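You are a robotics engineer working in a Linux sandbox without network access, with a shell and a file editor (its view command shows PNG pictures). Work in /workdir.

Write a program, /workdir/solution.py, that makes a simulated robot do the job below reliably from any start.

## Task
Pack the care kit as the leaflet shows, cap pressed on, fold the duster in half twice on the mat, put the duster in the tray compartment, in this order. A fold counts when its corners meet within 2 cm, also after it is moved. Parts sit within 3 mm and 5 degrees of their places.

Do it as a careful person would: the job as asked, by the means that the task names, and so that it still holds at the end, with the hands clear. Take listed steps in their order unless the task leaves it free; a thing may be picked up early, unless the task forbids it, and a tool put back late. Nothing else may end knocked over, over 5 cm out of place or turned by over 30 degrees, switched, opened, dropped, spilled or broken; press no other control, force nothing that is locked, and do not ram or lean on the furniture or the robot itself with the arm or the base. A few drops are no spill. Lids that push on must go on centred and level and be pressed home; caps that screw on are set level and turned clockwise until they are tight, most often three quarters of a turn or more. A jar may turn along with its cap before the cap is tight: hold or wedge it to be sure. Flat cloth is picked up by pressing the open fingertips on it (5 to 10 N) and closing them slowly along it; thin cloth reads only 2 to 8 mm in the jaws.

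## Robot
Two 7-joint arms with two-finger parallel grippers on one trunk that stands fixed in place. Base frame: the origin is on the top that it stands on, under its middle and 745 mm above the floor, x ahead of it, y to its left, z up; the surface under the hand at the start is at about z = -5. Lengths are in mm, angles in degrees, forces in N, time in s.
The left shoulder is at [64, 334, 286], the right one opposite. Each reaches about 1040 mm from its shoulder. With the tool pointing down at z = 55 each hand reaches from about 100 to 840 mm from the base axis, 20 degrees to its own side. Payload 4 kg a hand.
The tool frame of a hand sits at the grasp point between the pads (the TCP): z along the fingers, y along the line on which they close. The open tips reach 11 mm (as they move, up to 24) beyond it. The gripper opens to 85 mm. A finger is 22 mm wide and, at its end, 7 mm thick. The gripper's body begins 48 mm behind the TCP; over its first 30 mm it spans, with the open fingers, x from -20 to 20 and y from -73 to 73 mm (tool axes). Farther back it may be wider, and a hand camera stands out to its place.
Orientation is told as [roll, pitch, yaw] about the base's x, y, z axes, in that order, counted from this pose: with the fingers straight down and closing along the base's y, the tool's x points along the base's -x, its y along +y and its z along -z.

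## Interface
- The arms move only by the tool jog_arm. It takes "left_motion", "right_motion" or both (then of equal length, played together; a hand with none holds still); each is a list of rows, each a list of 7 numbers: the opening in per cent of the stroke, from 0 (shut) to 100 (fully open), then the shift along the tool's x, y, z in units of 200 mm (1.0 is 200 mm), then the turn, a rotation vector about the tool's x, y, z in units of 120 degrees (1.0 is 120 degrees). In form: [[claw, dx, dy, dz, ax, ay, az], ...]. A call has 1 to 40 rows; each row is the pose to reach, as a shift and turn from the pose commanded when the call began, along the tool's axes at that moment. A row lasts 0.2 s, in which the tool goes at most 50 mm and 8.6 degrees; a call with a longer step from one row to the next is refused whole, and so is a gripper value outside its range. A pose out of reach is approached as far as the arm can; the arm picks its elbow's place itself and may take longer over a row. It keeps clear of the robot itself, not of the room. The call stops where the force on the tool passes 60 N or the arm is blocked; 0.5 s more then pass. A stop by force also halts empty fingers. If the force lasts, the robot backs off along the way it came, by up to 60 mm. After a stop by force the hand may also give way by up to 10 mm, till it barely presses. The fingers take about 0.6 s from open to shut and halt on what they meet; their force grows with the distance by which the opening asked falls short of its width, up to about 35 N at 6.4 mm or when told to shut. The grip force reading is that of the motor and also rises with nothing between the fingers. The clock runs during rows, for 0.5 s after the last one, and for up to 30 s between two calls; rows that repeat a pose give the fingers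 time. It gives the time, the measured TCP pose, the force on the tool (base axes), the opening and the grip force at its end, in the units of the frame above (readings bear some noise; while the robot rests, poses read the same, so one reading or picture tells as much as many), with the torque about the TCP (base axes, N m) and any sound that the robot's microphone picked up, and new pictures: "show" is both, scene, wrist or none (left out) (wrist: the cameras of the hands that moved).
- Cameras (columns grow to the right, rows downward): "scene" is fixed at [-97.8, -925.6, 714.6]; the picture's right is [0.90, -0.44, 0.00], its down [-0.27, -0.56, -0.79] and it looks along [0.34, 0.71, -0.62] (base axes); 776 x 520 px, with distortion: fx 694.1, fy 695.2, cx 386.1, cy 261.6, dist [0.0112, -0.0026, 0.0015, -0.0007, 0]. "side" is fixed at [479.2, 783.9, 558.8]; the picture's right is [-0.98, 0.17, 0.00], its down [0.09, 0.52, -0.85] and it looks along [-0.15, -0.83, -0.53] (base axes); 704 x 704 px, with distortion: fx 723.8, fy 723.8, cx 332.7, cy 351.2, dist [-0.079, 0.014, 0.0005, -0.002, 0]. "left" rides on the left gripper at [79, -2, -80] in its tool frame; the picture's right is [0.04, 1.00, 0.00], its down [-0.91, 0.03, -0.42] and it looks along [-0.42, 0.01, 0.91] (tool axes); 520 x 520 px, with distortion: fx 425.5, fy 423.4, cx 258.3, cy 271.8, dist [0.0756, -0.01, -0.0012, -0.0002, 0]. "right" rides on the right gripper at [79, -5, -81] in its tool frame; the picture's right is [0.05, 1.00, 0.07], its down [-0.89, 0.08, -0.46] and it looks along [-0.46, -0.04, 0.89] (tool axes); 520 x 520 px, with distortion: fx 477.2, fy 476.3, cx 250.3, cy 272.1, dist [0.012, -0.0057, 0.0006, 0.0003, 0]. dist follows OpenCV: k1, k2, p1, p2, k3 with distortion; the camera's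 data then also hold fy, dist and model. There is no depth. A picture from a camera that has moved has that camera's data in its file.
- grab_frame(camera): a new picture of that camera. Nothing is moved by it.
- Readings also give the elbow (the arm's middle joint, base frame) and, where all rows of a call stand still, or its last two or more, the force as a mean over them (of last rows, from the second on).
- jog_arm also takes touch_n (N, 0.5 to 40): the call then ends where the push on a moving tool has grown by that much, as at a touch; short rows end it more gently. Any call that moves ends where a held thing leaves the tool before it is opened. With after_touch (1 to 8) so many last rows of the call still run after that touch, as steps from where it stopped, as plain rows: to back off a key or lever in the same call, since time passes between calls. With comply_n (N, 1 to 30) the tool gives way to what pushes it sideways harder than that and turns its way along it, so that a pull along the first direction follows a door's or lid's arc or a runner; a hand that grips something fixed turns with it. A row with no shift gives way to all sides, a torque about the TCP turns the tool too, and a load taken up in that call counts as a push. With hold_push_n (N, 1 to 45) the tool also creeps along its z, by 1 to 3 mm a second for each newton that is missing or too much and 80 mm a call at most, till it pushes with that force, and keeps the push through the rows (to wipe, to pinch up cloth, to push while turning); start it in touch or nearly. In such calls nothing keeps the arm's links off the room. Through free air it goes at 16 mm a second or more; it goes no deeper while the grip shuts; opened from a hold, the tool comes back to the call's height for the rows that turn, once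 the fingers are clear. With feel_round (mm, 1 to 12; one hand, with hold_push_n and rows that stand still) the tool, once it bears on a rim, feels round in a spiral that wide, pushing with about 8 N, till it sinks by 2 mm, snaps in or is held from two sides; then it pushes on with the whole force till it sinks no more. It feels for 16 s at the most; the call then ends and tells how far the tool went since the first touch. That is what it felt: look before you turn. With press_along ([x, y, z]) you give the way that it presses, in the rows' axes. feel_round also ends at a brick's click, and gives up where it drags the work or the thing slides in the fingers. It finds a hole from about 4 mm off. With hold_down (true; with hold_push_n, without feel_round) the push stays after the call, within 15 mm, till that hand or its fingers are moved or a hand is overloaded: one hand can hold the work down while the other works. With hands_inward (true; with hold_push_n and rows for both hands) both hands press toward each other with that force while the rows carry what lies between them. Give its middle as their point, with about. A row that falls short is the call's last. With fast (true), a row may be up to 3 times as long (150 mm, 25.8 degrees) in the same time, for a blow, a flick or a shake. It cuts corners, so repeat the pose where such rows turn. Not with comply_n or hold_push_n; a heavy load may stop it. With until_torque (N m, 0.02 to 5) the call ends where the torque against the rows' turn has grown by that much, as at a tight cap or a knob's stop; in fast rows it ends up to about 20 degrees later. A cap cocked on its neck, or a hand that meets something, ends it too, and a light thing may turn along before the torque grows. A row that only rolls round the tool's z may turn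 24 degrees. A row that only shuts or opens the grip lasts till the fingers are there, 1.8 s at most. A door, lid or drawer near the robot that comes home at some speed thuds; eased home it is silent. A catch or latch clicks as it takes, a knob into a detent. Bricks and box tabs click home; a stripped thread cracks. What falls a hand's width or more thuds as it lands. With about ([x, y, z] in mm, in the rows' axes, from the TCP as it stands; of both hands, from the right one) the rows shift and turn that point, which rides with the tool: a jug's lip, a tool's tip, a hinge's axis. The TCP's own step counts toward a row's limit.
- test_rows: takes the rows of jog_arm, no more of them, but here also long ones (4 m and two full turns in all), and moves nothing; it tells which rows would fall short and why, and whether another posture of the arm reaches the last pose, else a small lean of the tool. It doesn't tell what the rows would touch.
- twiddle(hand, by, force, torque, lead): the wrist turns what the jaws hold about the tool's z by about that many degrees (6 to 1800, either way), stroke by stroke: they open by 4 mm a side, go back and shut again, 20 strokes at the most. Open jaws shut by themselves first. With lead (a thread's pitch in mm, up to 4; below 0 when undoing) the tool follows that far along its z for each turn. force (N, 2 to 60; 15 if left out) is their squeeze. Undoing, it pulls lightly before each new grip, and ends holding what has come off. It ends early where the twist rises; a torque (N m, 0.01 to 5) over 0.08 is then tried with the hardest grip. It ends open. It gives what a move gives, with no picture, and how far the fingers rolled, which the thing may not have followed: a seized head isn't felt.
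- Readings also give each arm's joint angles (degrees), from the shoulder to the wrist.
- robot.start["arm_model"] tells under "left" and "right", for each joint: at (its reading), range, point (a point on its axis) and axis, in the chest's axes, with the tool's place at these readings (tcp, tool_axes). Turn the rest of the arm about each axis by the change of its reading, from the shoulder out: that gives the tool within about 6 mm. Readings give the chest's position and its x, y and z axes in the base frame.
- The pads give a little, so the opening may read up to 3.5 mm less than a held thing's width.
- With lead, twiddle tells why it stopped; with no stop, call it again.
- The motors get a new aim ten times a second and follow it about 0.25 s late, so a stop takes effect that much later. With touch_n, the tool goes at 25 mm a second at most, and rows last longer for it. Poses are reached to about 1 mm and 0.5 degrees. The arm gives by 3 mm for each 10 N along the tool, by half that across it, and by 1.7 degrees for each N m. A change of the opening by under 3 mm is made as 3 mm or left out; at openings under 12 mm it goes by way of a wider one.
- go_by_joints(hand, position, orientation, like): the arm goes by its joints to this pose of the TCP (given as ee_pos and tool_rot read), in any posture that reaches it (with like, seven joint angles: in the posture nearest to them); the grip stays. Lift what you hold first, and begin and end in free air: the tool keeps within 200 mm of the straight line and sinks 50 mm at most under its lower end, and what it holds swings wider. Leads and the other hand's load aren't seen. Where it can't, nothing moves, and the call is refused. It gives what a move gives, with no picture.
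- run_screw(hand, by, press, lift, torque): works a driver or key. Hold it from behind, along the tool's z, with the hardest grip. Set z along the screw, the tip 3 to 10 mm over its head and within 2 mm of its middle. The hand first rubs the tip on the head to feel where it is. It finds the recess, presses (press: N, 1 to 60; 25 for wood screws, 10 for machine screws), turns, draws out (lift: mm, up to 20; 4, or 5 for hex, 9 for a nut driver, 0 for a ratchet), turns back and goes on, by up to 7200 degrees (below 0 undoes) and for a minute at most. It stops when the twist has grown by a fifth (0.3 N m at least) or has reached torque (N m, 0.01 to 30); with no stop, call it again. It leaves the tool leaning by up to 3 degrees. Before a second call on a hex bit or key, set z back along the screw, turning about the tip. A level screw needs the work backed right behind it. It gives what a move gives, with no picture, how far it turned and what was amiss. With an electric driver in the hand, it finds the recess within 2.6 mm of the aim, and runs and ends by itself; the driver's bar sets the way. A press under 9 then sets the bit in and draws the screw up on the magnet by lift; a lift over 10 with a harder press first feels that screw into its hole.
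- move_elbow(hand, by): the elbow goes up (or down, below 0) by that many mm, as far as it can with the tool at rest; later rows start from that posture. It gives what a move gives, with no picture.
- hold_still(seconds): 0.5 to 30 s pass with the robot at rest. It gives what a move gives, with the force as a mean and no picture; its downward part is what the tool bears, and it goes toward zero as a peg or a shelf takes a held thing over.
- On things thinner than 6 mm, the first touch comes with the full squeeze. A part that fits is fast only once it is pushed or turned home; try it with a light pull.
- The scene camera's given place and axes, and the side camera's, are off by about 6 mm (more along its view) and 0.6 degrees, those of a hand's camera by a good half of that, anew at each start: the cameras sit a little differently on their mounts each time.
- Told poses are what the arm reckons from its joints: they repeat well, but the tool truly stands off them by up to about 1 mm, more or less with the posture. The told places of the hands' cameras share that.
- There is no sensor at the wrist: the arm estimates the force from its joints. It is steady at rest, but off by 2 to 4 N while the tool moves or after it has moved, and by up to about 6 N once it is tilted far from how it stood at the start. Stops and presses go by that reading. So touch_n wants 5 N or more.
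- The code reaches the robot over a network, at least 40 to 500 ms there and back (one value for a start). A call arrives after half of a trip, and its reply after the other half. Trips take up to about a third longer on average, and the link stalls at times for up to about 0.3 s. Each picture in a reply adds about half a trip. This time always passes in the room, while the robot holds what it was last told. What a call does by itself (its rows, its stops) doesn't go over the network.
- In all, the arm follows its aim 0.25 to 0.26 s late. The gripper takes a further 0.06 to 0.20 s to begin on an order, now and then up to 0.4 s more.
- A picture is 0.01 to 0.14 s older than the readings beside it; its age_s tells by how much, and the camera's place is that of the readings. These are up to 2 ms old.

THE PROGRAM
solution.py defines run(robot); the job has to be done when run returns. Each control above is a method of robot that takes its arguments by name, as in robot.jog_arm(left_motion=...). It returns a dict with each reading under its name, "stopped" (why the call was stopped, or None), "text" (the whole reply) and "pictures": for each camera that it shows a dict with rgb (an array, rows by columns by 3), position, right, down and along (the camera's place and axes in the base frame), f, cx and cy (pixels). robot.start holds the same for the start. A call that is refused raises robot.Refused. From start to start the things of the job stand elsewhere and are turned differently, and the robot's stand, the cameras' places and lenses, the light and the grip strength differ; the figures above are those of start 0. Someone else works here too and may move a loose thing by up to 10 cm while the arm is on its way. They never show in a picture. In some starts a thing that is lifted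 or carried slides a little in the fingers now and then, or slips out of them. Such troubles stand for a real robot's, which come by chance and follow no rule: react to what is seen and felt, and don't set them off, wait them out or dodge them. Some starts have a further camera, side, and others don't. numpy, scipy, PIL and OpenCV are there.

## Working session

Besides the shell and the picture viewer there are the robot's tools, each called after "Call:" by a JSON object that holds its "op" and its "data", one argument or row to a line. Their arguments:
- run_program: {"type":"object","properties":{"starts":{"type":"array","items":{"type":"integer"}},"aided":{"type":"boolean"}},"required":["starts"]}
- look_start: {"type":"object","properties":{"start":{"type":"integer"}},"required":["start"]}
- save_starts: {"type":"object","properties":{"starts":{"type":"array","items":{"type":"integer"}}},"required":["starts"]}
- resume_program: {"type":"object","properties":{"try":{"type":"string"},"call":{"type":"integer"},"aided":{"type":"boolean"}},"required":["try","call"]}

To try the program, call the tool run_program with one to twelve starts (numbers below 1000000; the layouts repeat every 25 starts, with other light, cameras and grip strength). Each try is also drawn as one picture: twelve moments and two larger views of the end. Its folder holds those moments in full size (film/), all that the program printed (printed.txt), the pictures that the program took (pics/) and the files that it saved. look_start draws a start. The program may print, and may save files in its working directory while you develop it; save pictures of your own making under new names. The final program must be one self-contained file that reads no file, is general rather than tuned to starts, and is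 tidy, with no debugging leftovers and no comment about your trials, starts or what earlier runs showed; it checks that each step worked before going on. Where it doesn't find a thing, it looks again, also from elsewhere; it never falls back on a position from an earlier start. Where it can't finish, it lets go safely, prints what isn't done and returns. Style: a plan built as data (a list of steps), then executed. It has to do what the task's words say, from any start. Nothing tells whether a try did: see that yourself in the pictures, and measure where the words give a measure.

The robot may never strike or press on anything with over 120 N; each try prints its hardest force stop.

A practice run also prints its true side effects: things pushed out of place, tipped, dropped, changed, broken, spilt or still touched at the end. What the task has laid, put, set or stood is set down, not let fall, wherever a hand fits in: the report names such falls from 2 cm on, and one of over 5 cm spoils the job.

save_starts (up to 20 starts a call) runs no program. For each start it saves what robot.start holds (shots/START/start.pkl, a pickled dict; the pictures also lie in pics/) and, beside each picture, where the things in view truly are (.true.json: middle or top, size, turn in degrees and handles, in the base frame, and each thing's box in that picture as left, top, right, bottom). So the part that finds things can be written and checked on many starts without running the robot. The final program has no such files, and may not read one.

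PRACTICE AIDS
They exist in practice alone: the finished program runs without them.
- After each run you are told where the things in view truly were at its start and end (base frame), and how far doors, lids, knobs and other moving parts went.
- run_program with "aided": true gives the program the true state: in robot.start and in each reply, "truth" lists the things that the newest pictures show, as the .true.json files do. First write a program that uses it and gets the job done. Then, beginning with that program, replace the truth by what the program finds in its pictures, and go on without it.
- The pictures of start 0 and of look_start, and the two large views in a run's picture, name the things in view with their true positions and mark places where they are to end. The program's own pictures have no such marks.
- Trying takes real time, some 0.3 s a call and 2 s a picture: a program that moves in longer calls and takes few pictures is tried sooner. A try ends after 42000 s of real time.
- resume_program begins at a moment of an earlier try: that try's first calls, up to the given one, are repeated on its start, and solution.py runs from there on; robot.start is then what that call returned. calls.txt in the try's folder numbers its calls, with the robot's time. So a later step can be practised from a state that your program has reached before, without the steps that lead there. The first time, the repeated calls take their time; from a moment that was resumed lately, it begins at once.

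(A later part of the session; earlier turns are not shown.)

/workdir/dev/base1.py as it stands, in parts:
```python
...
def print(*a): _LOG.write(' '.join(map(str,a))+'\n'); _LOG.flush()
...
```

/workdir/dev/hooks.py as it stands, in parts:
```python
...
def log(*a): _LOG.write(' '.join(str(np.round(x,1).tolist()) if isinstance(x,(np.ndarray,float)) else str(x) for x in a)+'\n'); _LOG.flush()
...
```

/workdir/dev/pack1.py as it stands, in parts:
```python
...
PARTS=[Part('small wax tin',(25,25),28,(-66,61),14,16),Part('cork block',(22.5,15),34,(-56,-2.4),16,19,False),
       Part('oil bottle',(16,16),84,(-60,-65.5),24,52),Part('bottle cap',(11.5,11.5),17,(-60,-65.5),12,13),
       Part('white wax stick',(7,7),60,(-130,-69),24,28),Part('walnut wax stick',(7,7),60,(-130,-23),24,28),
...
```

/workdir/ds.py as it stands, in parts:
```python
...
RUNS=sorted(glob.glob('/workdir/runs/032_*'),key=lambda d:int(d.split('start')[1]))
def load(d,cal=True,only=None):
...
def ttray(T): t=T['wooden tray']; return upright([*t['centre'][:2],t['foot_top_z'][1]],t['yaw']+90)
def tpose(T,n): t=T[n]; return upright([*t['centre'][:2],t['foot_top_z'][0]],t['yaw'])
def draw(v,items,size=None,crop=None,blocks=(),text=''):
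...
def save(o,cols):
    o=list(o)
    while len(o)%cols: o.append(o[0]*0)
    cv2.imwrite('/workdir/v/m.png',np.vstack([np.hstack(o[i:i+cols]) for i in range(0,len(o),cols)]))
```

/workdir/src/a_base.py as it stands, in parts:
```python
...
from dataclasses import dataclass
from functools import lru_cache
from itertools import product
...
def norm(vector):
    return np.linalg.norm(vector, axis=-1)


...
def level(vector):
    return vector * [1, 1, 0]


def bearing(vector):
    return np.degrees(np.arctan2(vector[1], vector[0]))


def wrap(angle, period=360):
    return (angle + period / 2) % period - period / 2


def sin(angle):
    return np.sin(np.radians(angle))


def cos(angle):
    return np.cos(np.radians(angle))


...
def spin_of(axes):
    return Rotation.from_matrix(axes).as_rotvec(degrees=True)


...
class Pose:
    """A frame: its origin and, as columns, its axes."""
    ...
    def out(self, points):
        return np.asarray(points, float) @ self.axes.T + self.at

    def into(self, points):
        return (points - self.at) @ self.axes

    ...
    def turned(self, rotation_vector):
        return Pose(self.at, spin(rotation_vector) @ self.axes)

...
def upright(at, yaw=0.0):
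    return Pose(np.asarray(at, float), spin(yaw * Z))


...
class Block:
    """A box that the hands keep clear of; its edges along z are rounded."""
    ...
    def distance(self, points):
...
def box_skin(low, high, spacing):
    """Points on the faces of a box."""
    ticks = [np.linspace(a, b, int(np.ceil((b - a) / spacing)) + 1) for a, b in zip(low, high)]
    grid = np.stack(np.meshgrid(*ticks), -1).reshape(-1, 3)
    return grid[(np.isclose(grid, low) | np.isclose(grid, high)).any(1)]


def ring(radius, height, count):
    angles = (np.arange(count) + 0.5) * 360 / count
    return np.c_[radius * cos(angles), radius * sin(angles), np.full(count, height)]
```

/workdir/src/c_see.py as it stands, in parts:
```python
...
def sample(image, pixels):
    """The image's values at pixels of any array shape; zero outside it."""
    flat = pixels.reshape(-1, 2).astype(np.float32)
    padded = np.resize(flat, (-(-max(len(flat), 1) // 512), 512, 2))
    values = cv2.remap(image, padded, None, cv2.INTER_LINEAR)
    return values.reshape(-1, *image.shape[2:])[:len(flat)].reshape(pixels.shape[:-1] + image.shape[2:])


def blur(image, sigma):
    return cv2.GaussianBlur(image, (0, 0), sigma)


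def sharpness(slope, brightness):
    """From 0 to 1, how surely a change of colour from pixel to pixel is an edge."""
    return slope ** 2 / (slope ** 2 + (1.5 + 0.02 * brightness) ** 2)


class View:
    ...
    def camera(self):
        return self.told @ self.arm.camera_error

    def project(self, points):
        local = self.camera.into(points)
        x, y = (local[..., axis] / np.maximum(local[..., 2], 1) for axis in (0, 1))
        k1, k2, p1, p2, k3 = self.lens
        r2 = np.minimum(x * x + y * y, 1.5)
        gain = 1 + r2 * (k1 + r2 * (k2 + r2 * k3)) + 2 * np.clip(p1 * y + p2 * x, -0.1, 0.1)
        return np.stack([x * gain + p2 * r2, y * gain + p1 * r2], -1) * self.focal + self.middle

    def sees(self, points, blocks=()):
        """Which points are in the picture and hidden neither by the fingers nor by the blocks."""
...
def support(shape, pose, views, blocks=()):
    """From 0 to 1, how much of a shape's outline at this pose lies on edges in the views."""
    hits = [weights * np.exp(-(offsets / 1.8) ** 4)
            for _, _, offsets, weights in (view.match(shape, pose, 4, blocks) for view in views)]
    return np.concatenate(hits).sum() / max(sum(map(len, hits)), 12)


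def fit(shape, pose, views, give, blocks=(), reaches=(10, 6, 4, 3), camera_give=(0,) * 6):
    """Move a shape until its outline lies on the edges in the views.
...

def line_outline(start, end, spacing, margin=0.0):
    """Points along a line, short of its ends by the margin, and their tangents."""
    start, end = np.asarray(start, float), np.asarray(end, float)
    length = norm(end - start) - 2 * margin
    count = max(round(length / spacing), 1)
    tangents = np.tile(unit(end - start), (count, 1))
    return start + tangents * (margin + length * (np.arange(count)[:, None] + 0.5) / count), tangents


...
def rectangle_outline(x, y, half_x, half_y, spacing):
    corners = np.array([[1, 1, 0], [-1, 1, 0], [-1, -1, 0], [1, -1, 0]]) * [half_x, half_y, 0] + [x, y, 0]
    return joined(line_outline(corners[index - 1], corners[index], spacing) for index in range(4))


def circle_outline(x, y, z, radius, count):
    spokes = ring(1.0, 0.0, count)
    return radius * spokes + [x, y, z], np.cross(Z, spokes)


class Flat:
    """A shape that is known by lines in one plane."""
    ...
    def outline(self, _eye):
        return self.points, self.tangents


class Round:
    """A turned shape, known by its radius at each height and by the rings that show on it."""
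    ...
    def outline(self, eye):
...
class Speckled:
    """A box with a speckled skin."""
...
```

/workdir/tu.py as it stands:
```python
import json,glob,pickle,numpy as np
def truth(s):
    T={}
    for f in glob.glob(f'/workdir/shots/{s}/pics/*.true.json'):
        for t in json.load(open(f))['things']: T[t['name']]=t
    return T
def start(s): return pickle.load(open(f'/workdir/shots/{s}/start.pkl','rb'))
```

View /workdir/v/m.png

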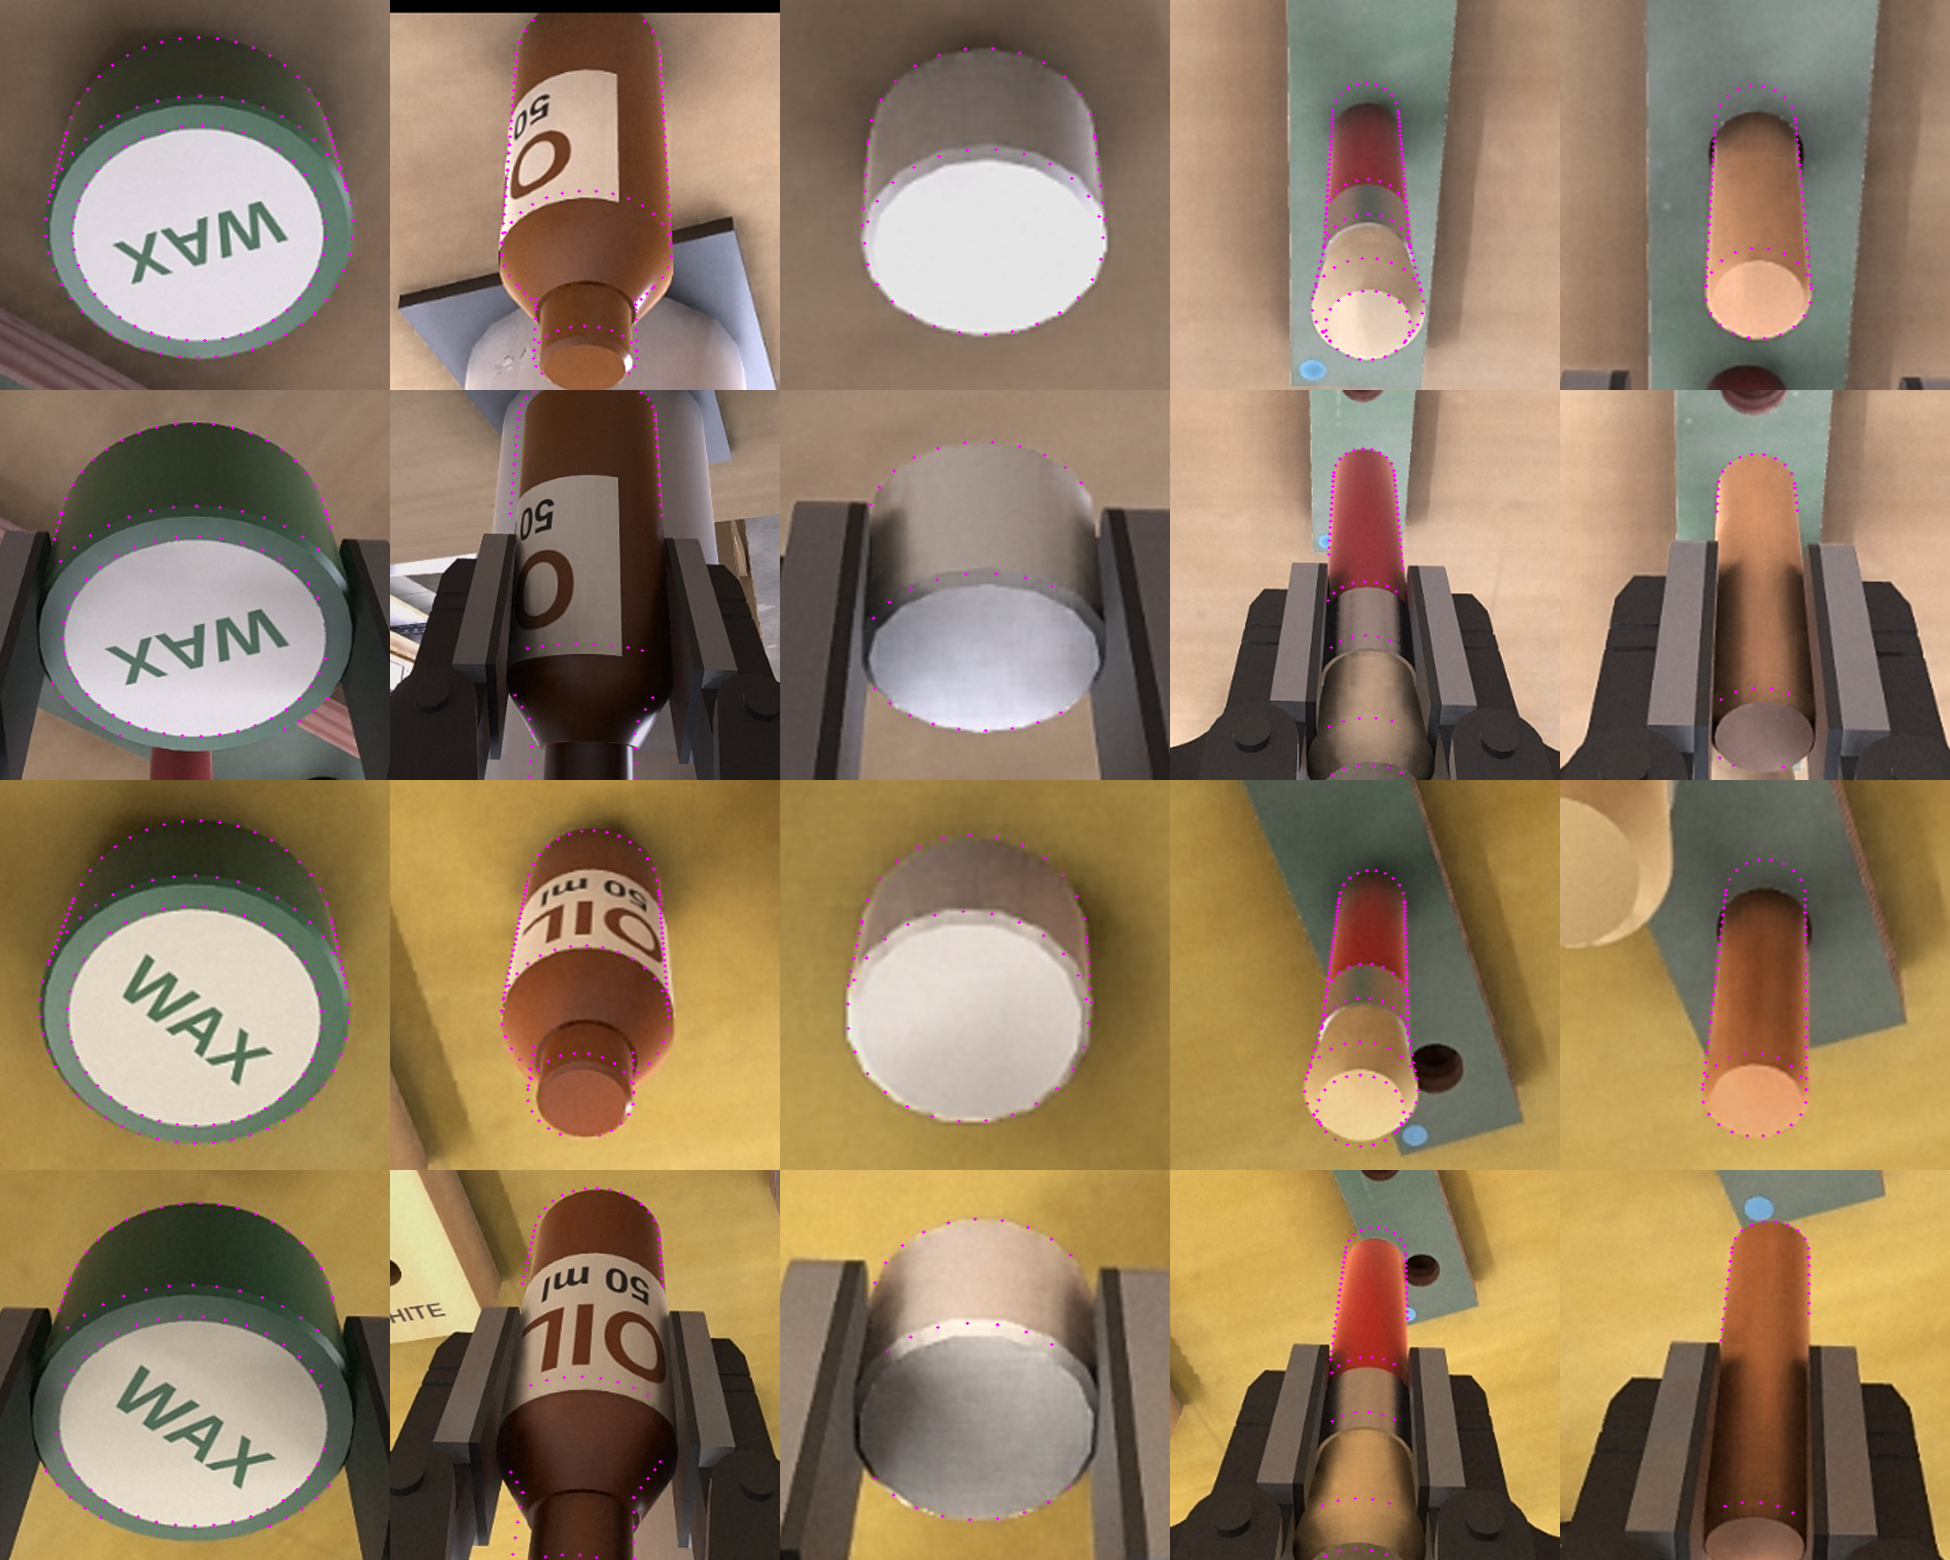

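```bash
cd /workdir && cat > /tmp/a.py <<'F'
exec(open('/workdir/ds.py').read())
S={'tin':Round([(24,0),(25,1.2),(25,27),(24,28)],[(25,1.2),(24.2,28),(20.2,28)]),
'oil bottle':Round([(15,0),(16,1.2),(16,60),(8,70),(8,83),(7,84)],[(16,1.2),(16,60),(8.2,71),(7.2,84)]),
'cap':Round([(11.5,0),(11.5,16),(10.5,17)],[(11.5,0),(10.6,17)]),
'brush':Round([(7,0),(8,1),(8,67),(9.5,84),(7,90)],[(8,1),(8,52),(8.2,67),(7,90)]),
'stick':Round([(6,0),(7,1),(7,58),(6,60)],[(7,1),(6.2,60)])}
VV=[load(d,only=('close','pre','held','above')) for d in RUNS]
o=[]
for n,s in S.items():
    r=np.arange(3,s.half[0]+3,.1); z=np.arange(-3,s.height+3,.1); A=np.zeros((len(z),len(r))); B=A.copy(); C=A.copy(); D=A.copy(); sup=[]
    for V in VV:
        for v in V:
            if not v.tag.endswith(n) or v.tag.startswith('close'): continue
            name=v.tag.split(':')[1]
            if v.T[name]['tilt']>1: continue
            p=fit(s,tpose(v.T,name),[v],(1,1,.7,0,0,0),reaches=(6,4,3)); q=support(s,p,[v]); sup.append(q)
            if q<.5: continue
            e=p.into(v.camera.at); g=np.sqrt(sum((cv2.Sobel(v.rgb,-1,*k,scale=1/8)**2).sum(-1) for k in((1,0),(0,1))))/(20+v.rgb.mean(-1)); g=np.minimum(g,.4)**.8
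            for side in(-1,1):
                a=bearing(e)+side*np.degrees(np.arccos(r/norm(e[:2]))); P=p.out(np.c_[r*cos(a),r*sin(a),0*r][None]+z[:,None,None]*Z); px=v.project(P); w=sample(v.free,px); A+=w*sample(g,px); B+=w
            for a in bearing(e)+np.arange(-70,71,20):
                P=p.out(np.c_[r*cos(a),r*sin(a),0*r][None]+z[:,None,None]*Z); px=v.project(P); w=sample(v.free,px); C+=w*sample(g,px); D+=w
    print(n,len(sup),np.percentile(sup,[10,50,90]))
    for M in (A/(B+3),C/(D+3)):
        im=cv2.cvtColor((M/M.max()*255).astype(np.uint8),cv2.COLOR_GRAY2BGR)
        for rr,zz in s.profile: cv2.circle(im,(int((rr-3)*10),int((zz+3)*10)),2,(0,0,255),-1)
        for zz in range(0,int(s.height)+1,10): cv2.putText(im,'_%d'%zz,(0,(zz+3)*10),0,.35,(0,255,0))
        o.append(np.pad(im,((0,970-len(im)),(0,4),(0,0))))
cv2.imwrite('/workdir/v/m.png',np.hstack(o))
F
time python3 /tmp/a.py
```

```text
tin 37 [0.83 0.91 0.95]
oil bottle 36 [0.56 0.69 0.84]
cap 36 [0.84 0.9  0.96]
brush 23 [0.63 0.77 0.81]
stick 109 [0.78 0.92 0.98]
real	0m26.453s
user	0m22.136s
sys	0m2.804s
```

View /workdir/v/m.png

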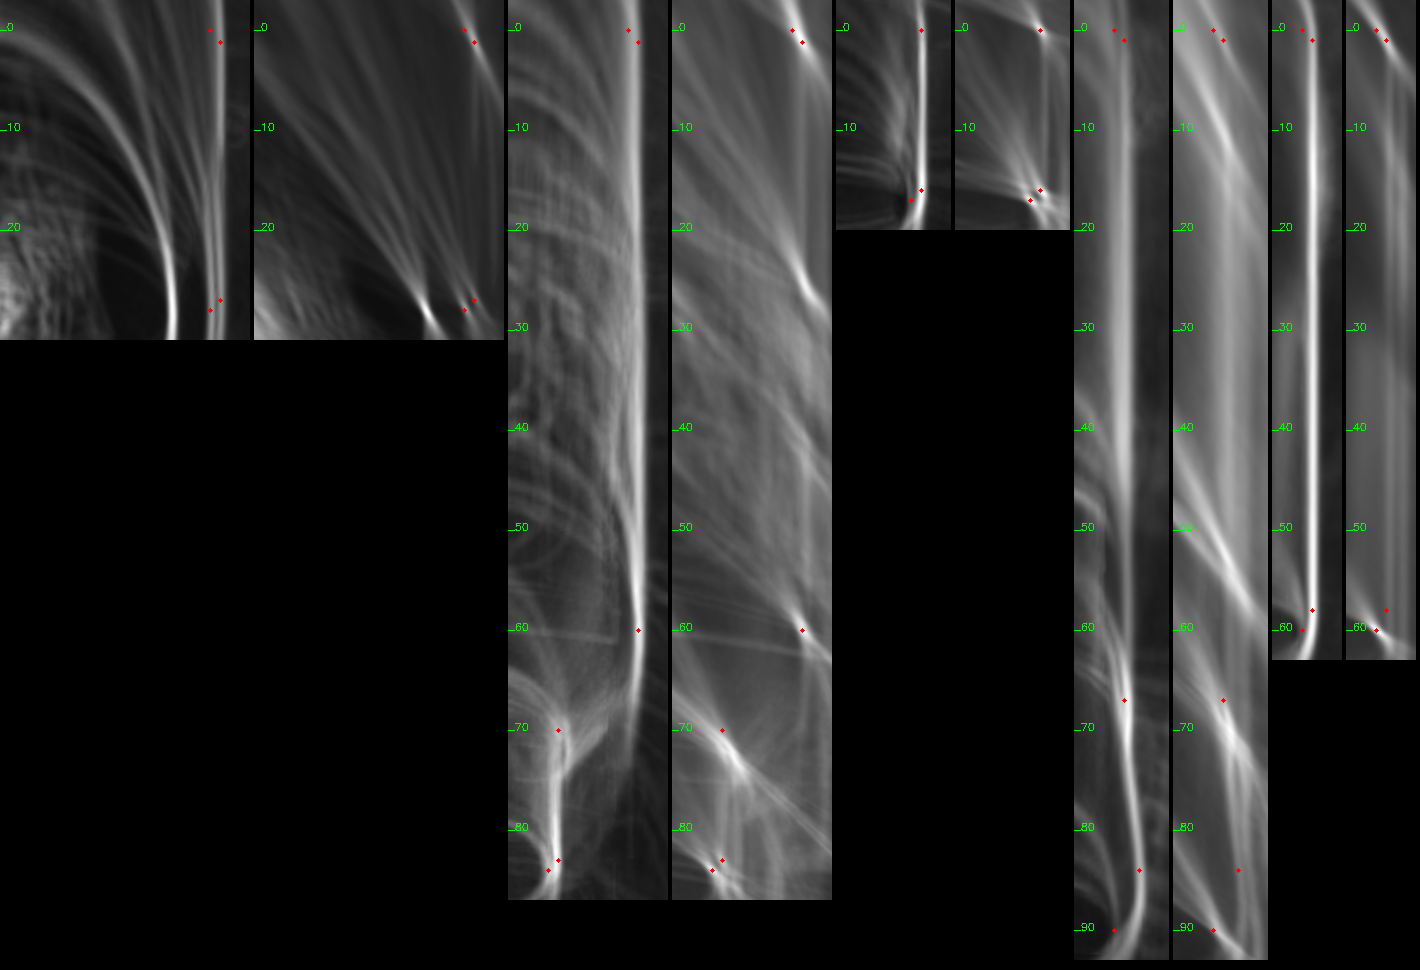

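```bash
cd /workdir && python3 - <<'F'
s=open('src/c_see.py').read()
new='''def best_fit(shape, guesses, views, give, blocks=(), reaches=(6, 4, 3)):
    """Fit each guess; gives the poses with their support, best first."""
    poses = [fit(shape, guess, views, give, blocks, reaches) for guess in guesses]
    return sorted(((pose, support(shape, pose, views, blocks)) for pose in poses), key=lambda each: -each[1])


def edge_map(views, grid, rough):
    """The edges that the views show on a level grid: sureness and twice their direction, as complex numbers."""
    total, count = 0, 0.3
    for view in views:
        pixels = view.project(grid)
        seen = cv2.erode(sample(view.free, pixels), np.ones((3, 3)))
        image = sample(view.grain if rough else blur(view.rgb, 0.7), pixels)
        slopes = cv2.Sobel(image, -1, 0, 1, scale=0.125) - 1j * cv2.Sobel(image, -1, 1, 0, scale=0.125)
        edges = (slopes ** 2).sum(-1) + 1e-6
        total = total + seen * edges / abs(edges) * sharpness(abs(edges) ** 0.5 / 1.5, image[..., :3].mean(-1))
        count = count + seen
    return total / count


def seek(shape, rests, views, middle, span, pixel=1.5):
    """Likely poses of a shape around a place, best first. Each rest is a height and turn it may have."""
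    ticks = np.arange(-span, span, pixel)
    grid = level(middle) + ticks[:, None, None] * Y + ticks[None, :, None] * X
    maps, best, which = {}, np.zeros(grid.shape[:2], np.float32), np.zeros(grid.shape[:2], int)
    for index, rest in enumerate(rests):
        points, tangents = shape.outline(rest.into(1e4 * Z))
        points, tangents = rest.out(points), tangents @ rest.axes.T
        height = round(np.quantile(points[:, 2], 0.4, method="lower"))
        if height not in maps:
            maps[height] = edge_map(views, grid + height * Z, shape.rough)
        cells = np.round(points[:, 1::-1] / pixel).astype(int)
        size = abs(cells).max() + 3
        kernel = np.zeros((2 * size + 1, 2 * size + 1), complex)
        np.add.at(kernel, tuple(cells.T + size), (tangents[:, 0] + 1j * tangents[:, 1]) ** 2 / len(points))
        score = sum(cv2.filter2D(part(maps[height]), -1, blur(part(kernel), 0.7)) for part in (np.real, np.imag))
        which[score > best] = index
        best = np.maximum(best, score)
    peaks = np.argwhere((best == cv2.dilate(best, np.ones((9, 9)))) & (best > 0.1))
    return [rests[which[cell]] + grid[cell] for cell in sorted(map(tuple, peaks), key=lambda cell: -best[cell])]


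def line_outline('''
s=s.replace('def line_outline(',new,1)
s=s.replace('''    def project(self, points):''','''    @cached_property
    def grain(self):
        """The picture smoothed, with how speckled it is as a fourth colour."""
        grey = self.rgb.mean(-1)
        speckle = cv2.medianBlur(abs(blur(grey, 0.6) - cv2.medianBlur(grey, 5)), 5)
        return blur(np.dstack([self.rgb, 25 * np.minimum(speckle, 0.03 * grey)]), 1.5)

    def project(self, points):''',1)
open('src/c_see.py','w').write(s)
F
sed -i 's/from functools import lru_cache/from functools import cached_property, lru_cache/' src/a_base.py
cat > src/d_things.py <<'F'
# ---------------------------------------------------------------------------------------------
# The things of the job
# ---------------------------------------------------------------------------------------------

@dataclass(frozen=True, eq=False)
class Part:
    """A part of the kit, with its seat in the tray. Its frame is in the middle of its foot."""
    name: str
    shape: object
    seat: Pose
    depth: float      # how far it goes into its seat
    overlap: float    # how far down from its top the fingers reach

    @property
    def middle(self):
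        return self.shape.height / 2 * Z

    def block(self, pose):
        x, y = self.shape.half
        return Block(pose, (-x, -y, 0), (x, y, self.shape.height), 0 if self.shape.rough else x)


STICK = Round([(6, 0), (7, 1), (7, 58), (6, 60)], [(7, 1), (6.1, 60)])
TIN = Part("wax tin", Round([(24, 0), (25, 1.2), (25, 27), (24, 28)], [(25, 1.2), (24.3, 27.8), (20.2, 28)]),
           upright([-66, 60, -14]), 14, 16)
CORK = Part("cork block", Speckled((22.5, 15), 34), upright([-56, -3, -16], 90), 16, 19)
BOTTLE = Part("oil bottle", Round([(15, 0), (16, 1.2), (16, 60), (9, 72), (7.8, 72.1), (7.8, 83), (7, 84)],
                                  [(16, 1.2), (16, 60), (9, 72), (7.4, 83.7)]),
              upright([-60, -66, -24]), 24, 52)
CAP = Part("bottle cap", Round([(11.5, 0), (11.5, 16), (10.5, 17)], [(11.5, 0), (10.9, 16.7)]),
           BOTTLE.seat + 72 * Z, 12, 13)
WHITE = Part("white wax stick", STICK, upright([-130, -69, -24]), 24, 28)
WALNUT = Part("walnut wax stick", STICK, upright([-130, -23, -24]), 24, 28)
BEECH = Part("beech wax stick", STICK, upright([-130, 23, -24]), 24, 28)
BRUSH = Part("wax brush", Round([(7, 0), (8, 1), (8, 54), (8.2, 70), (9.5, 84), (7, 90)],
                                [(8, 1), (8.1, 54), (8.4, 70), (7.1, 90)]),
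             upright([-130, 69, -24]), 24, 55)
LOOSE, RACKED = (TIN, CORK, BOTTLE, CAP), (WHITE, WALNUT, BEECH, BRUSH)

TRAY_HALF, TRAY_HEIGHT = (168, 100), 30
COMPARTMENT_MIDDLE, COMPARTMENT_HALF, COMPARTMENT_DEPTH = (70, 0), (90, 92), 24
TRAY = Flat(rectangle_outline(0, 0, *TRAY_HALF, 12), rectangle_outline(*COMPARTMENT_MIDDLE, *COMPARTMENT_HALF, 12),
            rectangle_outline(*CORK.seat.at[:2], 15.5, 23, 6),
            *(circle_outline(*part.seat.at[:2], 0, radius, round(8 + radius / 1.5)) for part, radius in
              ((TIN, 25.4), (BOTTLE, 16.5), (WHITE, 7.5), (WALNUT, 7.5), (BEECH, 7.5), (BRUSH, 8.5))))
RACK_HALF, RACK_HEIGHT, RACK_HOLES, RACK_DEPTH = (100, 19), 18, (-75, -25, 25, 75), 14
RACK = Flat(rectangle_outline(0, 0, *RACK_HALF, 5))
MAT_HALF, MAT_HEIGHT = (175, 190), 3
MAT = Flat(rectangle_outline(0, 0, *MAT_HALF, 12))
LEAFLET_HALF, LEAFLET_RISE, LEAFLET_DEPTH = 210, np.array([150, 0, 262]), 200
LEAFLET = Flat(line_outline(-LEAFLET_HALF * Y, LEAFLET_HALF * Y, 14),
               *(line_outline(side * Y, side * Y + LEAFLET_RISE, 8) for side in (-LEAFLET_HALF, LEAFLET_HALF)))


F
cat >> ds.py <<'F'
TN={p:('small wax tin' if p is TIN else p.name) for p in LOOSE+RACKED}
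F
cat > /tmp/a.py <<'F'
exec(open('/workdir/ds.py').read())
from tu import truth
for d in RUNS:
    V=load(d,False,only='survey'); T=truth(int(d.split('start')[1])); t0=time.time()
    g=seek(TRAY,[upright(25*Z,y) for y in range(0,360,3)],V,np.array([400,0,0]),600,3)
    r=best_fit(TRAY,g[:4],V,(10,10,10,0,0,3),reaches=(10,6,4)); tt=ttray(T); tray=r[0][0]
    print(d[-8:],'tray',tray.at-tt.at,round(tray.yaw-tt.yaw,1),np.array([x[1] for x in r]),round(time.time()-t0,1))
    V=load(d,True,only='survey'); tray=Pose(*pickle.load(open(d+'/cal.pkl','rb'))['tray']); z=tray.at[2]-30; t0=time.time()
    g=seek(MAT,[upright((z+3)*Z,tray.yaw+y) for y in range(-44,45,2)],V,np.array([400,0,0]),600,3)
    r=best_fit(MAT,g[:4],V,(10,10,0,0,0,3),reaches=(10,6,4)); mat=r[0][0]
    print('   mat',mat.at-T['mat']['centre'],round(wrap(mat.yaw-T['mat']['yaw'],90),1),np.array([x[1] for x in r]),round(time.time()-t0,1)); t0=time.time()
    out=[Block(tray,(-168,-100,-99),(168,100,99)),Block(mat,(-175,-190,-99),(175,190,99)),Block(mat,(195,-400,-99),(900,190,99))]
    ok=lambda g:[p for p in g[:300] if min(b.distance(p.at) for b in out)>0][:6]
    g=ok(seek(RACK,[upright((z+18)*Z,y) for y in range(0,180,3)],V,np.array([350,-300,0]),450,2.5))
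    r=best_fit(RACK,g,V,(10,10,0,0,0,3)); rack=r[0][0]
    print('   rack',np.array([rack.into(tpose(T,TN[p]).at)[:2] for p in RACKED]).round(1).tolist(),np.array([x[1] for x in r]),round(time.time()-t0,1))
    for p in LOOSE:
        t0=time.time()
        g=ok(seek(p.shape,[upright(z*Z,y) for y in range(0,180,15 if p is CORK else 180)],V,np.array([350,-300,0]),450)); t=tpose(T,TN[p])
        r=best_fit(p.shape,g,V,(5,5,0,0,0,10*(p is CORK)))
        print('  ',p.name[:8],[i for i,x in enumerate(g) if norm(x.at-t.at)<6],(r[0][0].at-t.at)[:2],np.array([x[1] for x in r]),round(time.time()-t0,1),round(wrap(r[0][0].yaw-t.yaw,180),1) if p is CORK else '')
F
time python3 /tmp/a.py
```

```text
2_start2 tray [ 0.73  0.78 -1.24] -0.4 [0.91 0.63 0.41 0.39] 2.3Traceback (most recent call last):
  File "/tmp/a.py", line 11, in <module>
    print('   mat',mat.at-T['mat']['centre'],round(wrap(mat.yaw-T['mat']['yaw'],90),1),np.array([x[1] for x in r]),round(time.time()-t0,1)); t0=time.time()
                          ~~~~~~~~^^^^^^^^^^
KeyError: 'centre'

real	0m4.527s
user	0m3.272s
sys	0m0.261s
```

```bash
cd /workdir && python3 -c "
from tu import *
T=truth(2)
for k in ('mat','duster','leaflet','tray compartment'): print(T.get(k))"
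```

```text
{'name': 'mat', 'top': [374.0, 205.0, -2.0], 'size': [380.0, 350.0], 'yaw': -90.0}
{'name': 'duster', 'centre': [385.0, 226.0, 0.0], 'corners': [[514.0, 371.0, -1.0], [237.0, 350.0, -1.0], [257.0, 80.0, -1.0], [534.0, 101.0, -1.0]], 'top_z': 12.0, 'own_corners': [[237.0, 350.0, -1.0], [257.0, 80.0, -1.0], [534.0, 101.0, -1.0], [514.0, 371.0, -1.0]], 'lies_open': 0.99, 'box': [333, 7, 540, 374]}
{'name': 'leaflet', 'centre': [660.0, 20.0, 128.0], 'size': [420.0, 193.0, 265.0], 'yaw': -91.0, 'tilt': 0, 'foot_top_z': [-5.0, 261.0], 'box': [-18, 400, 485, 554]}
{'name': 'tray compartment', 'top': [446.0, -110.0, 1.0], 'size': [182.0, 178.0], 'yaw': -92.0}
```

```bash
cd /workdir && sed -i "s/T\['mat'\]\['centre'\]/T['mat']['top']/" /tmp/a.py && time python3 /tmp/a.py
```

```text
2_start2 tray [ 0.73  0.78 -1.24] -0.4 [0.91 0.63 0.41 0.39] 1.9
   mat [0.23 0.01 0.11] -0.1 [0.97 0.68 0.52 0.5 ] 1.2
   rack [[75.1, 1.7], [-74.9, 1.7], [25.1, 1.7], [-24.9, 1.7]] [0.71 0.66 0.65 0.64 0.61 0.53] 1.2
   wax tin [0] [-0.04 -0.39] [0.89 0.62 0.61 0.56 0.54 0.47] 0.7 
   cork blo [0] [ 0.13 -0.66] [0.95 0.67 0.62 0.58 0.56 0.55] 1.2 -0.3
   oil bott [1] [ 0.65 -0.47] [0.87 0.47 0.45 0.43 0.34 0.23] 0.7 
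   bottle c [0] [-0.34 -0.97] [0.94 0.59 0.55 0.54 0.54 0.54] 0.7 
2_start5 tray [-2.42 -2.08  9.47] 0.3 [0.81 0.63 0.47 0.38] 2.0
   mat [-0.64  1.35 -0.04] 0.3 [0.97 0.62 0.52 0.5 ] 1.0
   rack [[75.0, -2.1], [-74.9, -1.2], [24.6, -2.4], [-25.7, -1.7]] [0.71 0.68 0.63 0.6  0.51 0.45] 1.3
   wax tin [0] [-0.    1.22] [0.77 0.59 0.52 0.52 0.47 0.44] 0.9 
   cork blo [0] [-0.56  0.32] [0.91 0.66 0.62 0.61 0.54 0.49] 1.1 0.7
   oil bott [1] [-0.29  1.44] [0.84 0.6  0.59 0.49 0.4  0.39] 0.7 
   bottle c [] [-0.42  0.79] [0.87 0.6  0.54 0.53 0.52 0.47] 0.7 
2_start7 tray [-0.06 -0.66  5.35] -0.1 [0.83 0.64 0.49 0.45] 2.4
   mat [-0.32  0.06 -0.28] 0.0 [0.98 0.73 0.7  0.56] 1.0
   rack [[25.1, 0.4], [75.3, 0.5], [-74.4, 0.1], [-25.2, 0.3]] [0.84 0.69 0.68 0.53 0.49 0.45] 1.1
   wax tin [0] [-0.82  0.11] [0.92 0.56 0.55 0.52 0.49 0.45] 0.8 
   cork blo [0] [-0.81 -0.04] [0.96 0.71 0.71 0.66 0.63 0.59] 1.3 -0.4
   oil bott [1] [ 0.09 -0.18] [0.9  0.53 0.5  0.49 0.39 0.35] 0.6 
   bottle c [0] [-0.84  0.1 ] [0.9  0.65 0.64 0.52 0.48 0.36] 0.5 
_start10 tray [-3.07  2.48  2.58] -0.1 [0.88 0.47 0.42 0.31] 1.9
   mat [-0.63 -2.03  1.25] 0.0 [0.96 0.59 0.58 0.43] 1.1
   rack [[-26.1, -2.3], [-76.1, -2.0], [22.9, -1.6], [73.0, -1.9]] [0.74 0.61 0.57 0.56 0.44 0.43] 1.1
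   wax tin [0] [-2.89  0.85] [0.8  0.54 0.48 0.46 0.37 0.34] 0.7 
   cork blo [0] [-2.5   1.04] [0.86 0.64 0.57 0.57 0.56 0.47] 1.1 0.8
   oil bott [] [-141.08  183.36] [0.46 0.46 0.39 0.38 0.31 0.28] 0.6 
   bottle c [0] [-1.78 -0.22] [0.81 0.54 0.54 0.52 0.51 0.25] 0.6 
_start15 tray [ 1.   -1.66  2.46] -0.3 [0.77 0.61 0.47 0.43] 2.2
   mat [-0.22 -1.19 -0.23] 0.2 [0.96 0.73 0.69 0.69] 1.1
   rack [[-24.4, -0.2], [25.7, 0.2], [-74.4, 0.4], [75.8, 0.6]] [0.77 0.72 0.71 0.6  0.6  0.45] 1.1
   wax tin [0] [-0.75  0.29] [0.86 0.58 0.56 0.55 0.54 0.5 ] 0.7 
   cork blo [0] [-1.04 -0.21] [0.91 0.69 0.64 0.62 0.56 0.56] 1.2 -0.0
   oil bott [1] [-1.52  0.1 ] [0.87 0.55 0.52 0.48 0.4  0.38] 0.7 
   bottle c [] [367.33  18.05] [0.76 0.67 0.59 0.58 0.48 0.46] 0.6 
_start16 tray [ 1.61  0.4  -5.22] 0.3 [0.92 0.58 0.49 0.4 ] 2.4
   mat [-0.25  0.53  0.29] 0.3 [0.92 0.69 0.55 0.53] 1.1
   rack [[-24.8, 0.0], [75.2, 0.6], [25.2, 0.8], [-74.8, 0.2]] [0.76 0.63 0.62 0.6  0.51 0.49] 1.1
   wax tin [0] [-0.37  1.42] [0.93 0.52 0.48 0.46 0.46 0.46] 0.6 
   cork blo [0] [ 0.07 -0.07] [0.87 0.67 0.66 0.55 0.51 0.47] 1.1 1.8
   oil bott [0] [0.21 0.11] [0.88 0.6  0.51 0.49 0.4  0.4 ] 0.6 
   bottle c [] [-0.2   0.27] [0.85 0.75 0.66 0.59 0.57 0.53] 0.7 
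_start18 tray [-1.4   3.19  5.51] 0.5 [0.75 0.44 0.43 0.39] 2.1
   mat [-1.06 -1.11 -0.3 ] -0.3 [0.94 0.61 0.58 0.49] 1.3
   rack [[26.7, 1.8], [-23.3, 1.0], [76.7, 1.5], [-73.3, 1.2]] [0.67 0.56 0.52 0.51 0.49 0.42] 1.3
   wax tin [0] [-1.35 -0.59] [0.78 0.67 0.59 0.46 0.42 0.41] 0.7 
   cork blo [0] [-2.43 -0.92] [0.89 0.6  0.59 0.58 0.56 0.5 ] 1.2 -1.7
   oil bott [2] [-1.71 -0.66] [0.79 0.54 0.46 0.44 0.42 0.28] 0.6 
   bottle c [0] [-1.99 -0.65] [0.9  0.63 0.56 0.55 0.54 0.43] 0.5 
_start21 tray [ 1.42  0.39 -3.9 ] -0.5 [0.89 0.46 0.44 0.39] 2.0
   mat [ 0.02  0.9  -0.44] 0.4 [0.92 0.64 0.64 0.59] 1.0
   rack [[-76.3, 0.3], [24.1, 0.8], [73.6, 0.4], [-26.1, 0.6]] [0.76 0.71 0.63 0.59 0.58 0.45] 1.1
   wax tin [0] [0.52 1.22] [0.92 0.6  0.53 0.48 0.48 0.43] 0.5 
   cork blo [] [-788.85  358.11] [0.72 0.66 0.6  0.6  0.57 0.55] 1.1 35.2
   oil bott [] [-115.67 -236.2 ] [0.51 0.48 0.48 0.48 0.43 0.4 ] 0.7 
   bottle c [] [-66.81  35.56] [0.74 0.73 0.7  0.68 0.59 0.42] 0.6 
_start23 tray [ 0.11  2.29 -8.  ] 0.6 [0.86 0.57 0.48 0.45] 2.2
   mat [-0.63 -0.05 -0.53] 0.5 [0.97 0.68 0.54 0.46] 1.0
   rack [[-75.0, -0.5], [74.3, -1.5], [-24.9, -1.5], [25.2, -1.5]] [0.74 0.66 0.61 0.52 0.51 0.49] 1.2
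   wax tin [0] [-0.01 -0.14] [0.88 0.69 0.61 0.58 0.57 0.54] 0.6 
   cork blo [0] [-0.44  0.48] [0.94 0.72 0.68 0.65 0.62 0.59] 1.2 0.3
   oil bott [2] [-0.68 -0.05] [0.89 0.59 0.51 0.46 0.46 0.42] 0.7 
   bottle c [3] [-0.94 -0.23] [0.86 0.86 0.65 0.62 0.58 0.44] 0.6 
_start24 tray [-3.65  1.37  1.55] 0.0 [0.7  0.54 0.43 0.39] 2.3
   mat [ 1.55 -0.01 -0.15] 0.0 [0.97 0.65 0.54 0.5 ] 1.0
   rack [[-73.7, -0.9], [76.5, -0.6], [-23.6, -1.2], [26.4, -0.4]] [0.73 0.63 0.59 0.56 0.55 0.5 ] 1.1
   wax tin [0] [0.88 0.37] [0.78 0.52 0.5  0.46 0.46 0.46] 0.6 
   cork blo [0] [ 1.15 -0.76] [0.88 0.74 0.72 0.71 0.61 0.58] 1.0 -0.4
   oil bott [0] [0.78 0.73] [0.82 0.68 0.57 0.49 0.38 0.31] 0.6 
   bottle c [] [ 103.85 -128.48] [0.63 0.58 0.54 0.51 0.43 0.35] 0.6 
_start26 tray [ 1.77  3.89 -2.82] -0.0 [0.88 0.46 0.39 0.32] 1.9
   mat [-0.42  0.17 -0.52] -0.1 [0.96 0.73 0.55 0.49] 0.9
   rack [[25.0, -0.2], [-25.0, -0.5], [-75.1, -0.7], [75.0, 0.1]] [0.74 0.56 0.53 0.46 0.46 0.46] 1.1
   wax tin [0] [-0.01  0.89] [0.83 0.48 0.46 0.46 0.44 0.42] 0.8 
   cork blo [0] [0.13 0.76] [0.86 0.54 0.54 0.53 0.5  0.45] 1.1 -0.3
   oil bott [0] [-0.06  0.66] [0.84 0.66 0.44 0.42 0.37 0.35] 0.6 
   bottle c [] [-213.76  514.99] [0.69 0.54 0.52 0.5  0.41 0.39] 0.6 
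start150 tray [-1.56 -1.05  5.2 ] 0.1 [0.94 0.63 0.38 0.34] 2.0
   mat [-0.95 -0.79  0.3 ] 0.0 [0.94 0.65 0.64 0.48] 1.0
   rack [[-24.3, 0.8], [76.1, 1.0], [25.8, 0.4], [-74.5, 1.1]] [0.7  0.62 0.59 0.53 0.47 0.43] 1.3
   wax tin [0] [-0.92  0.03] [0.77 0.54 0.5  0.5  0.45 0.42] 0.9 
   cork blo [0] [-0.77  0.48] [0.91 0.59 0.59 0.58 0.55 0.49] 1.2 0.7
   oil bott [1] [-0.35  0.57] [0.8  0.63 0.42 0.36 0.31 0.29] 0.7 
   bottle c [0] [-1.    1.03] [0.89 0.58 0.53 0.53 0.48 0.38] 0.6 
real	1m31.818s
user	1m21.917s
sys	0m2.122s
```

```bash
cd /workdir && cat > /tmp/a.py <<'F'
exec(open('/workdir/ds.py').read())
from tu import truth
R={p:[] for p in TN}; o=[]
for d in RUNS:
    V=load(d,True,only=('survey','close','pre')); T=truth(int(d.split('start')[1]))
    tray=Pose(*pickle.load(open(d+'/cal.pkl','rb'))['tray']); z=tray.at[2]-30
    mat=upright([*T['mat']['top'][:2],z],T['mat']['yaw']+90); S=[v for v in V if v.tag=='survey']; t0=time.time()
    r=best_fit(LEAFLET,[mat@upright([u,w,0]) for u in (190,220,250) for w in range(-330,60,30)],S,(20,20,0,0,3,2),reaches=(16,8,4)); lf=r[0][0]
    print(d[-8:],tpose(T,'leaflet').turned(90*Z).into(lf.at),spin_of(mat.axes.T@lf.axes),np.array([x[1] for x in r[:8]]),round(time.time()-t0,1))
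    P=lf.out(box_skin((0,-190,0),(0,190,0),10)[:,None]+np.linspace(.03,.5,12)[:,None]*LEAFLET_RISE).reshape(-1,3)
    c=np.vstack([sample(v.rgb,v.project(P[v.sees(P)])) for v in S]); w=np.median(c[c.min(1)>np.median(c.min(1))],0); print('   white',w)
    o.append(draw(S[2],[(LEAFLET,lf)],330))
    for p in TN:
        for v in V:
            if TN[p] not in v.T or TN[p] not in [t['name'] for t in v.e['truth']]: continue
            t=tpose(v.T,TN[p])
            if abs(tray.into(t.at)[1])<100 or v.T[TN[p]]['tilt']>5: continue
            P=t.out(np.vstack([ring(p.shape.half[1]*k,p.shape.height*h,8) for k in(.3,.7) for h in np.linspace(.3,1,6)]))
            if v.sees(P).mean()<.9: continue
            c=np.median(sample(v.rgb,v.project(P)),0)+3; c=c/w*w.mean(); R[p].append(np.r_[c/c.sum(),np.log(c.mean()/np.median(v.rgb.mean(-1)))])
for p in R: print(p.name[:10].ljust(10),*np.percentile(R[p],[2,10,50,90,98],axis=0).T)
save(o,4)
F
time python3 /tmp/a.py
```

```text
2_start2 [-94.33  -0.01   0.11] [ 0.   -9.28 -1.48] [0.98 0.91 0.91 0.89 0.79 0.78 0.77 0.71] 1.8
   white [254.56 254.21 254.  ]
2_start5 [-94.25   0.45  -0.04] [ 0.   -4.44  0.26] [0.96 0.9  0.87 0.87 0.83 0.77 0.74 0.72] 1.8
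   white [190.67 210.19 219.54]
2_start7 [-94.75   0.7   -0.28] [ 0.   -2.06 -0.09] [0.96 0.78 0.78 0.75 0.74 0.73 0.66 0.62] 1.8
   white [254.12 251.71 238.03]
_start10 [-96.18  -0.72   1.25] [ 0.   -4.78 -0.26] [0.81 0.67 0.62 0.53 0.51 0.49 0.47 0.47] 1.6
   white [254.98 254.82 252.13]
_start15 [-95.98  -1.29  -0.23] [ 0.   -1.72  0.01] [0.95 0.79 0.78 0.78 0.76 0.67 0.65 0.63] 1.9
   white [250.54 252.8  252.38]
_start16 [-95.17  -1.01   0.29] [-0.   -3.01 -0.72] [0.92 0.67 0.65 0.59 0.58 0.56 0.54 0.53] 1.9
   white [254.   253.76 253.83]
_start18 [-97.37  -0.2   -0.3 ] [-0.   -1.19 -0.31] [0.88 0.79 0.77 0.69 0.65 0.61 0.59 0.59] 1.7
   white [251.56 237.36 235.96]
_start21 [-95.74   1.31  -0.44] [-0.   -0.68  0.73] [0.97 0.92 0.81 0.67 0.65 0.64 0.6  0.58] 1.6
   white [240.11 248.62 239.16]
_start23 [-96.3   -0.23  -0.53] [-0.   -1.99  0.55] [0.86 0.83 0.81 0.76 0.7  0.69 0.67 0.64] 2.0
   white [237.56 234.88 206.47]
_start24 [-94.5  110.95  -0.15] [ 0.    0.82 -0.09] [0.89 0.85 0.68 0.67 0.61 0.6  0.59 0.59] 1.9
   white [240.08 215.28 223.58]
_start26 [-95.59   0.66  -0.52] [-0.   -4.49  0.09] [0.97 0.91 0.91 0.87 0.85 0.79 0.75 0.73] 2.0
   white [243.04 226.24 215.76]
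start150 [-95.85   0.54   0.3 ] [ 0.   -2.09 -0.24] [0.97 0.97 0.74 0.74 0.66 0.63 0.59 0.59] 2.1
   white [210.65 249.18 254.  ]
wax tin    [0.32 0.33 0.34 0.35 0.35] [0.33 0.33 0.34 0.34 0.34] [0.31 0.32 0.33 0.34 0.34] [0.39 0.44 0.57 0.7  0.8 ]
cork block [0.38 0.38 0.39 0.42 0.43] [0.32 0.32 0.33 0.34 0.35] [0.23 0.25 0.28 0.29 0.3 ] [-0.08  0.01  0.16  0.28  0.42]
oil bottle [0.44 0.47 0.51 0.54 0.57] [0.29 0.29 0.31 0.33 0.34] [0.09 0.15 0.18 0.22 0.25] [-0.96 -0.82 -0.59 -0.38 -0.28]
bottle cap [0.31 0.32 0.33 0.34 0.35] [0.33 0.33 0.33 0.34 0.35] [0.32 0.33 0.34 0.34 0.35] [0.25 0.41 0.55 0.76 0.96]
white wax  [0.33 0.33 0.35 0.36 0.38] [0.32 0.33 0.33 0.34 0.34] [0.29 0.3  0.32 0.34 0.34] [-0.17 -0.    0.3   0.52  0.63]
walnut wax [0.39 0.41 0.43 0.46 0.48] [0.3  0.3  0.31 0.33 0.33] [0.22 0.23 0.25 0.27 0.29] [-1.34 -1.21 -0.97 -0.63 -0.2 ]
beech wax  [0.43 0.43 0.46 0.5  0.52] [0.3  0.3  0.32 0.34 0.34] [0.18 0.19 0.21 0.24 0.25] [-0.48 -0.36 -0.1   0.18  0.35]
wax brush  [0.38 0.39 0.41 0.45 0.46] [0.29 0.31 0.33 0.35 0.36] [0.22 0.23 0.26 0.28 0.29] [-0.41 -0.33 -0.19  0.02  0.28]
real	0m31.913s
user	0m30.438s
sys	0m0.492s
```

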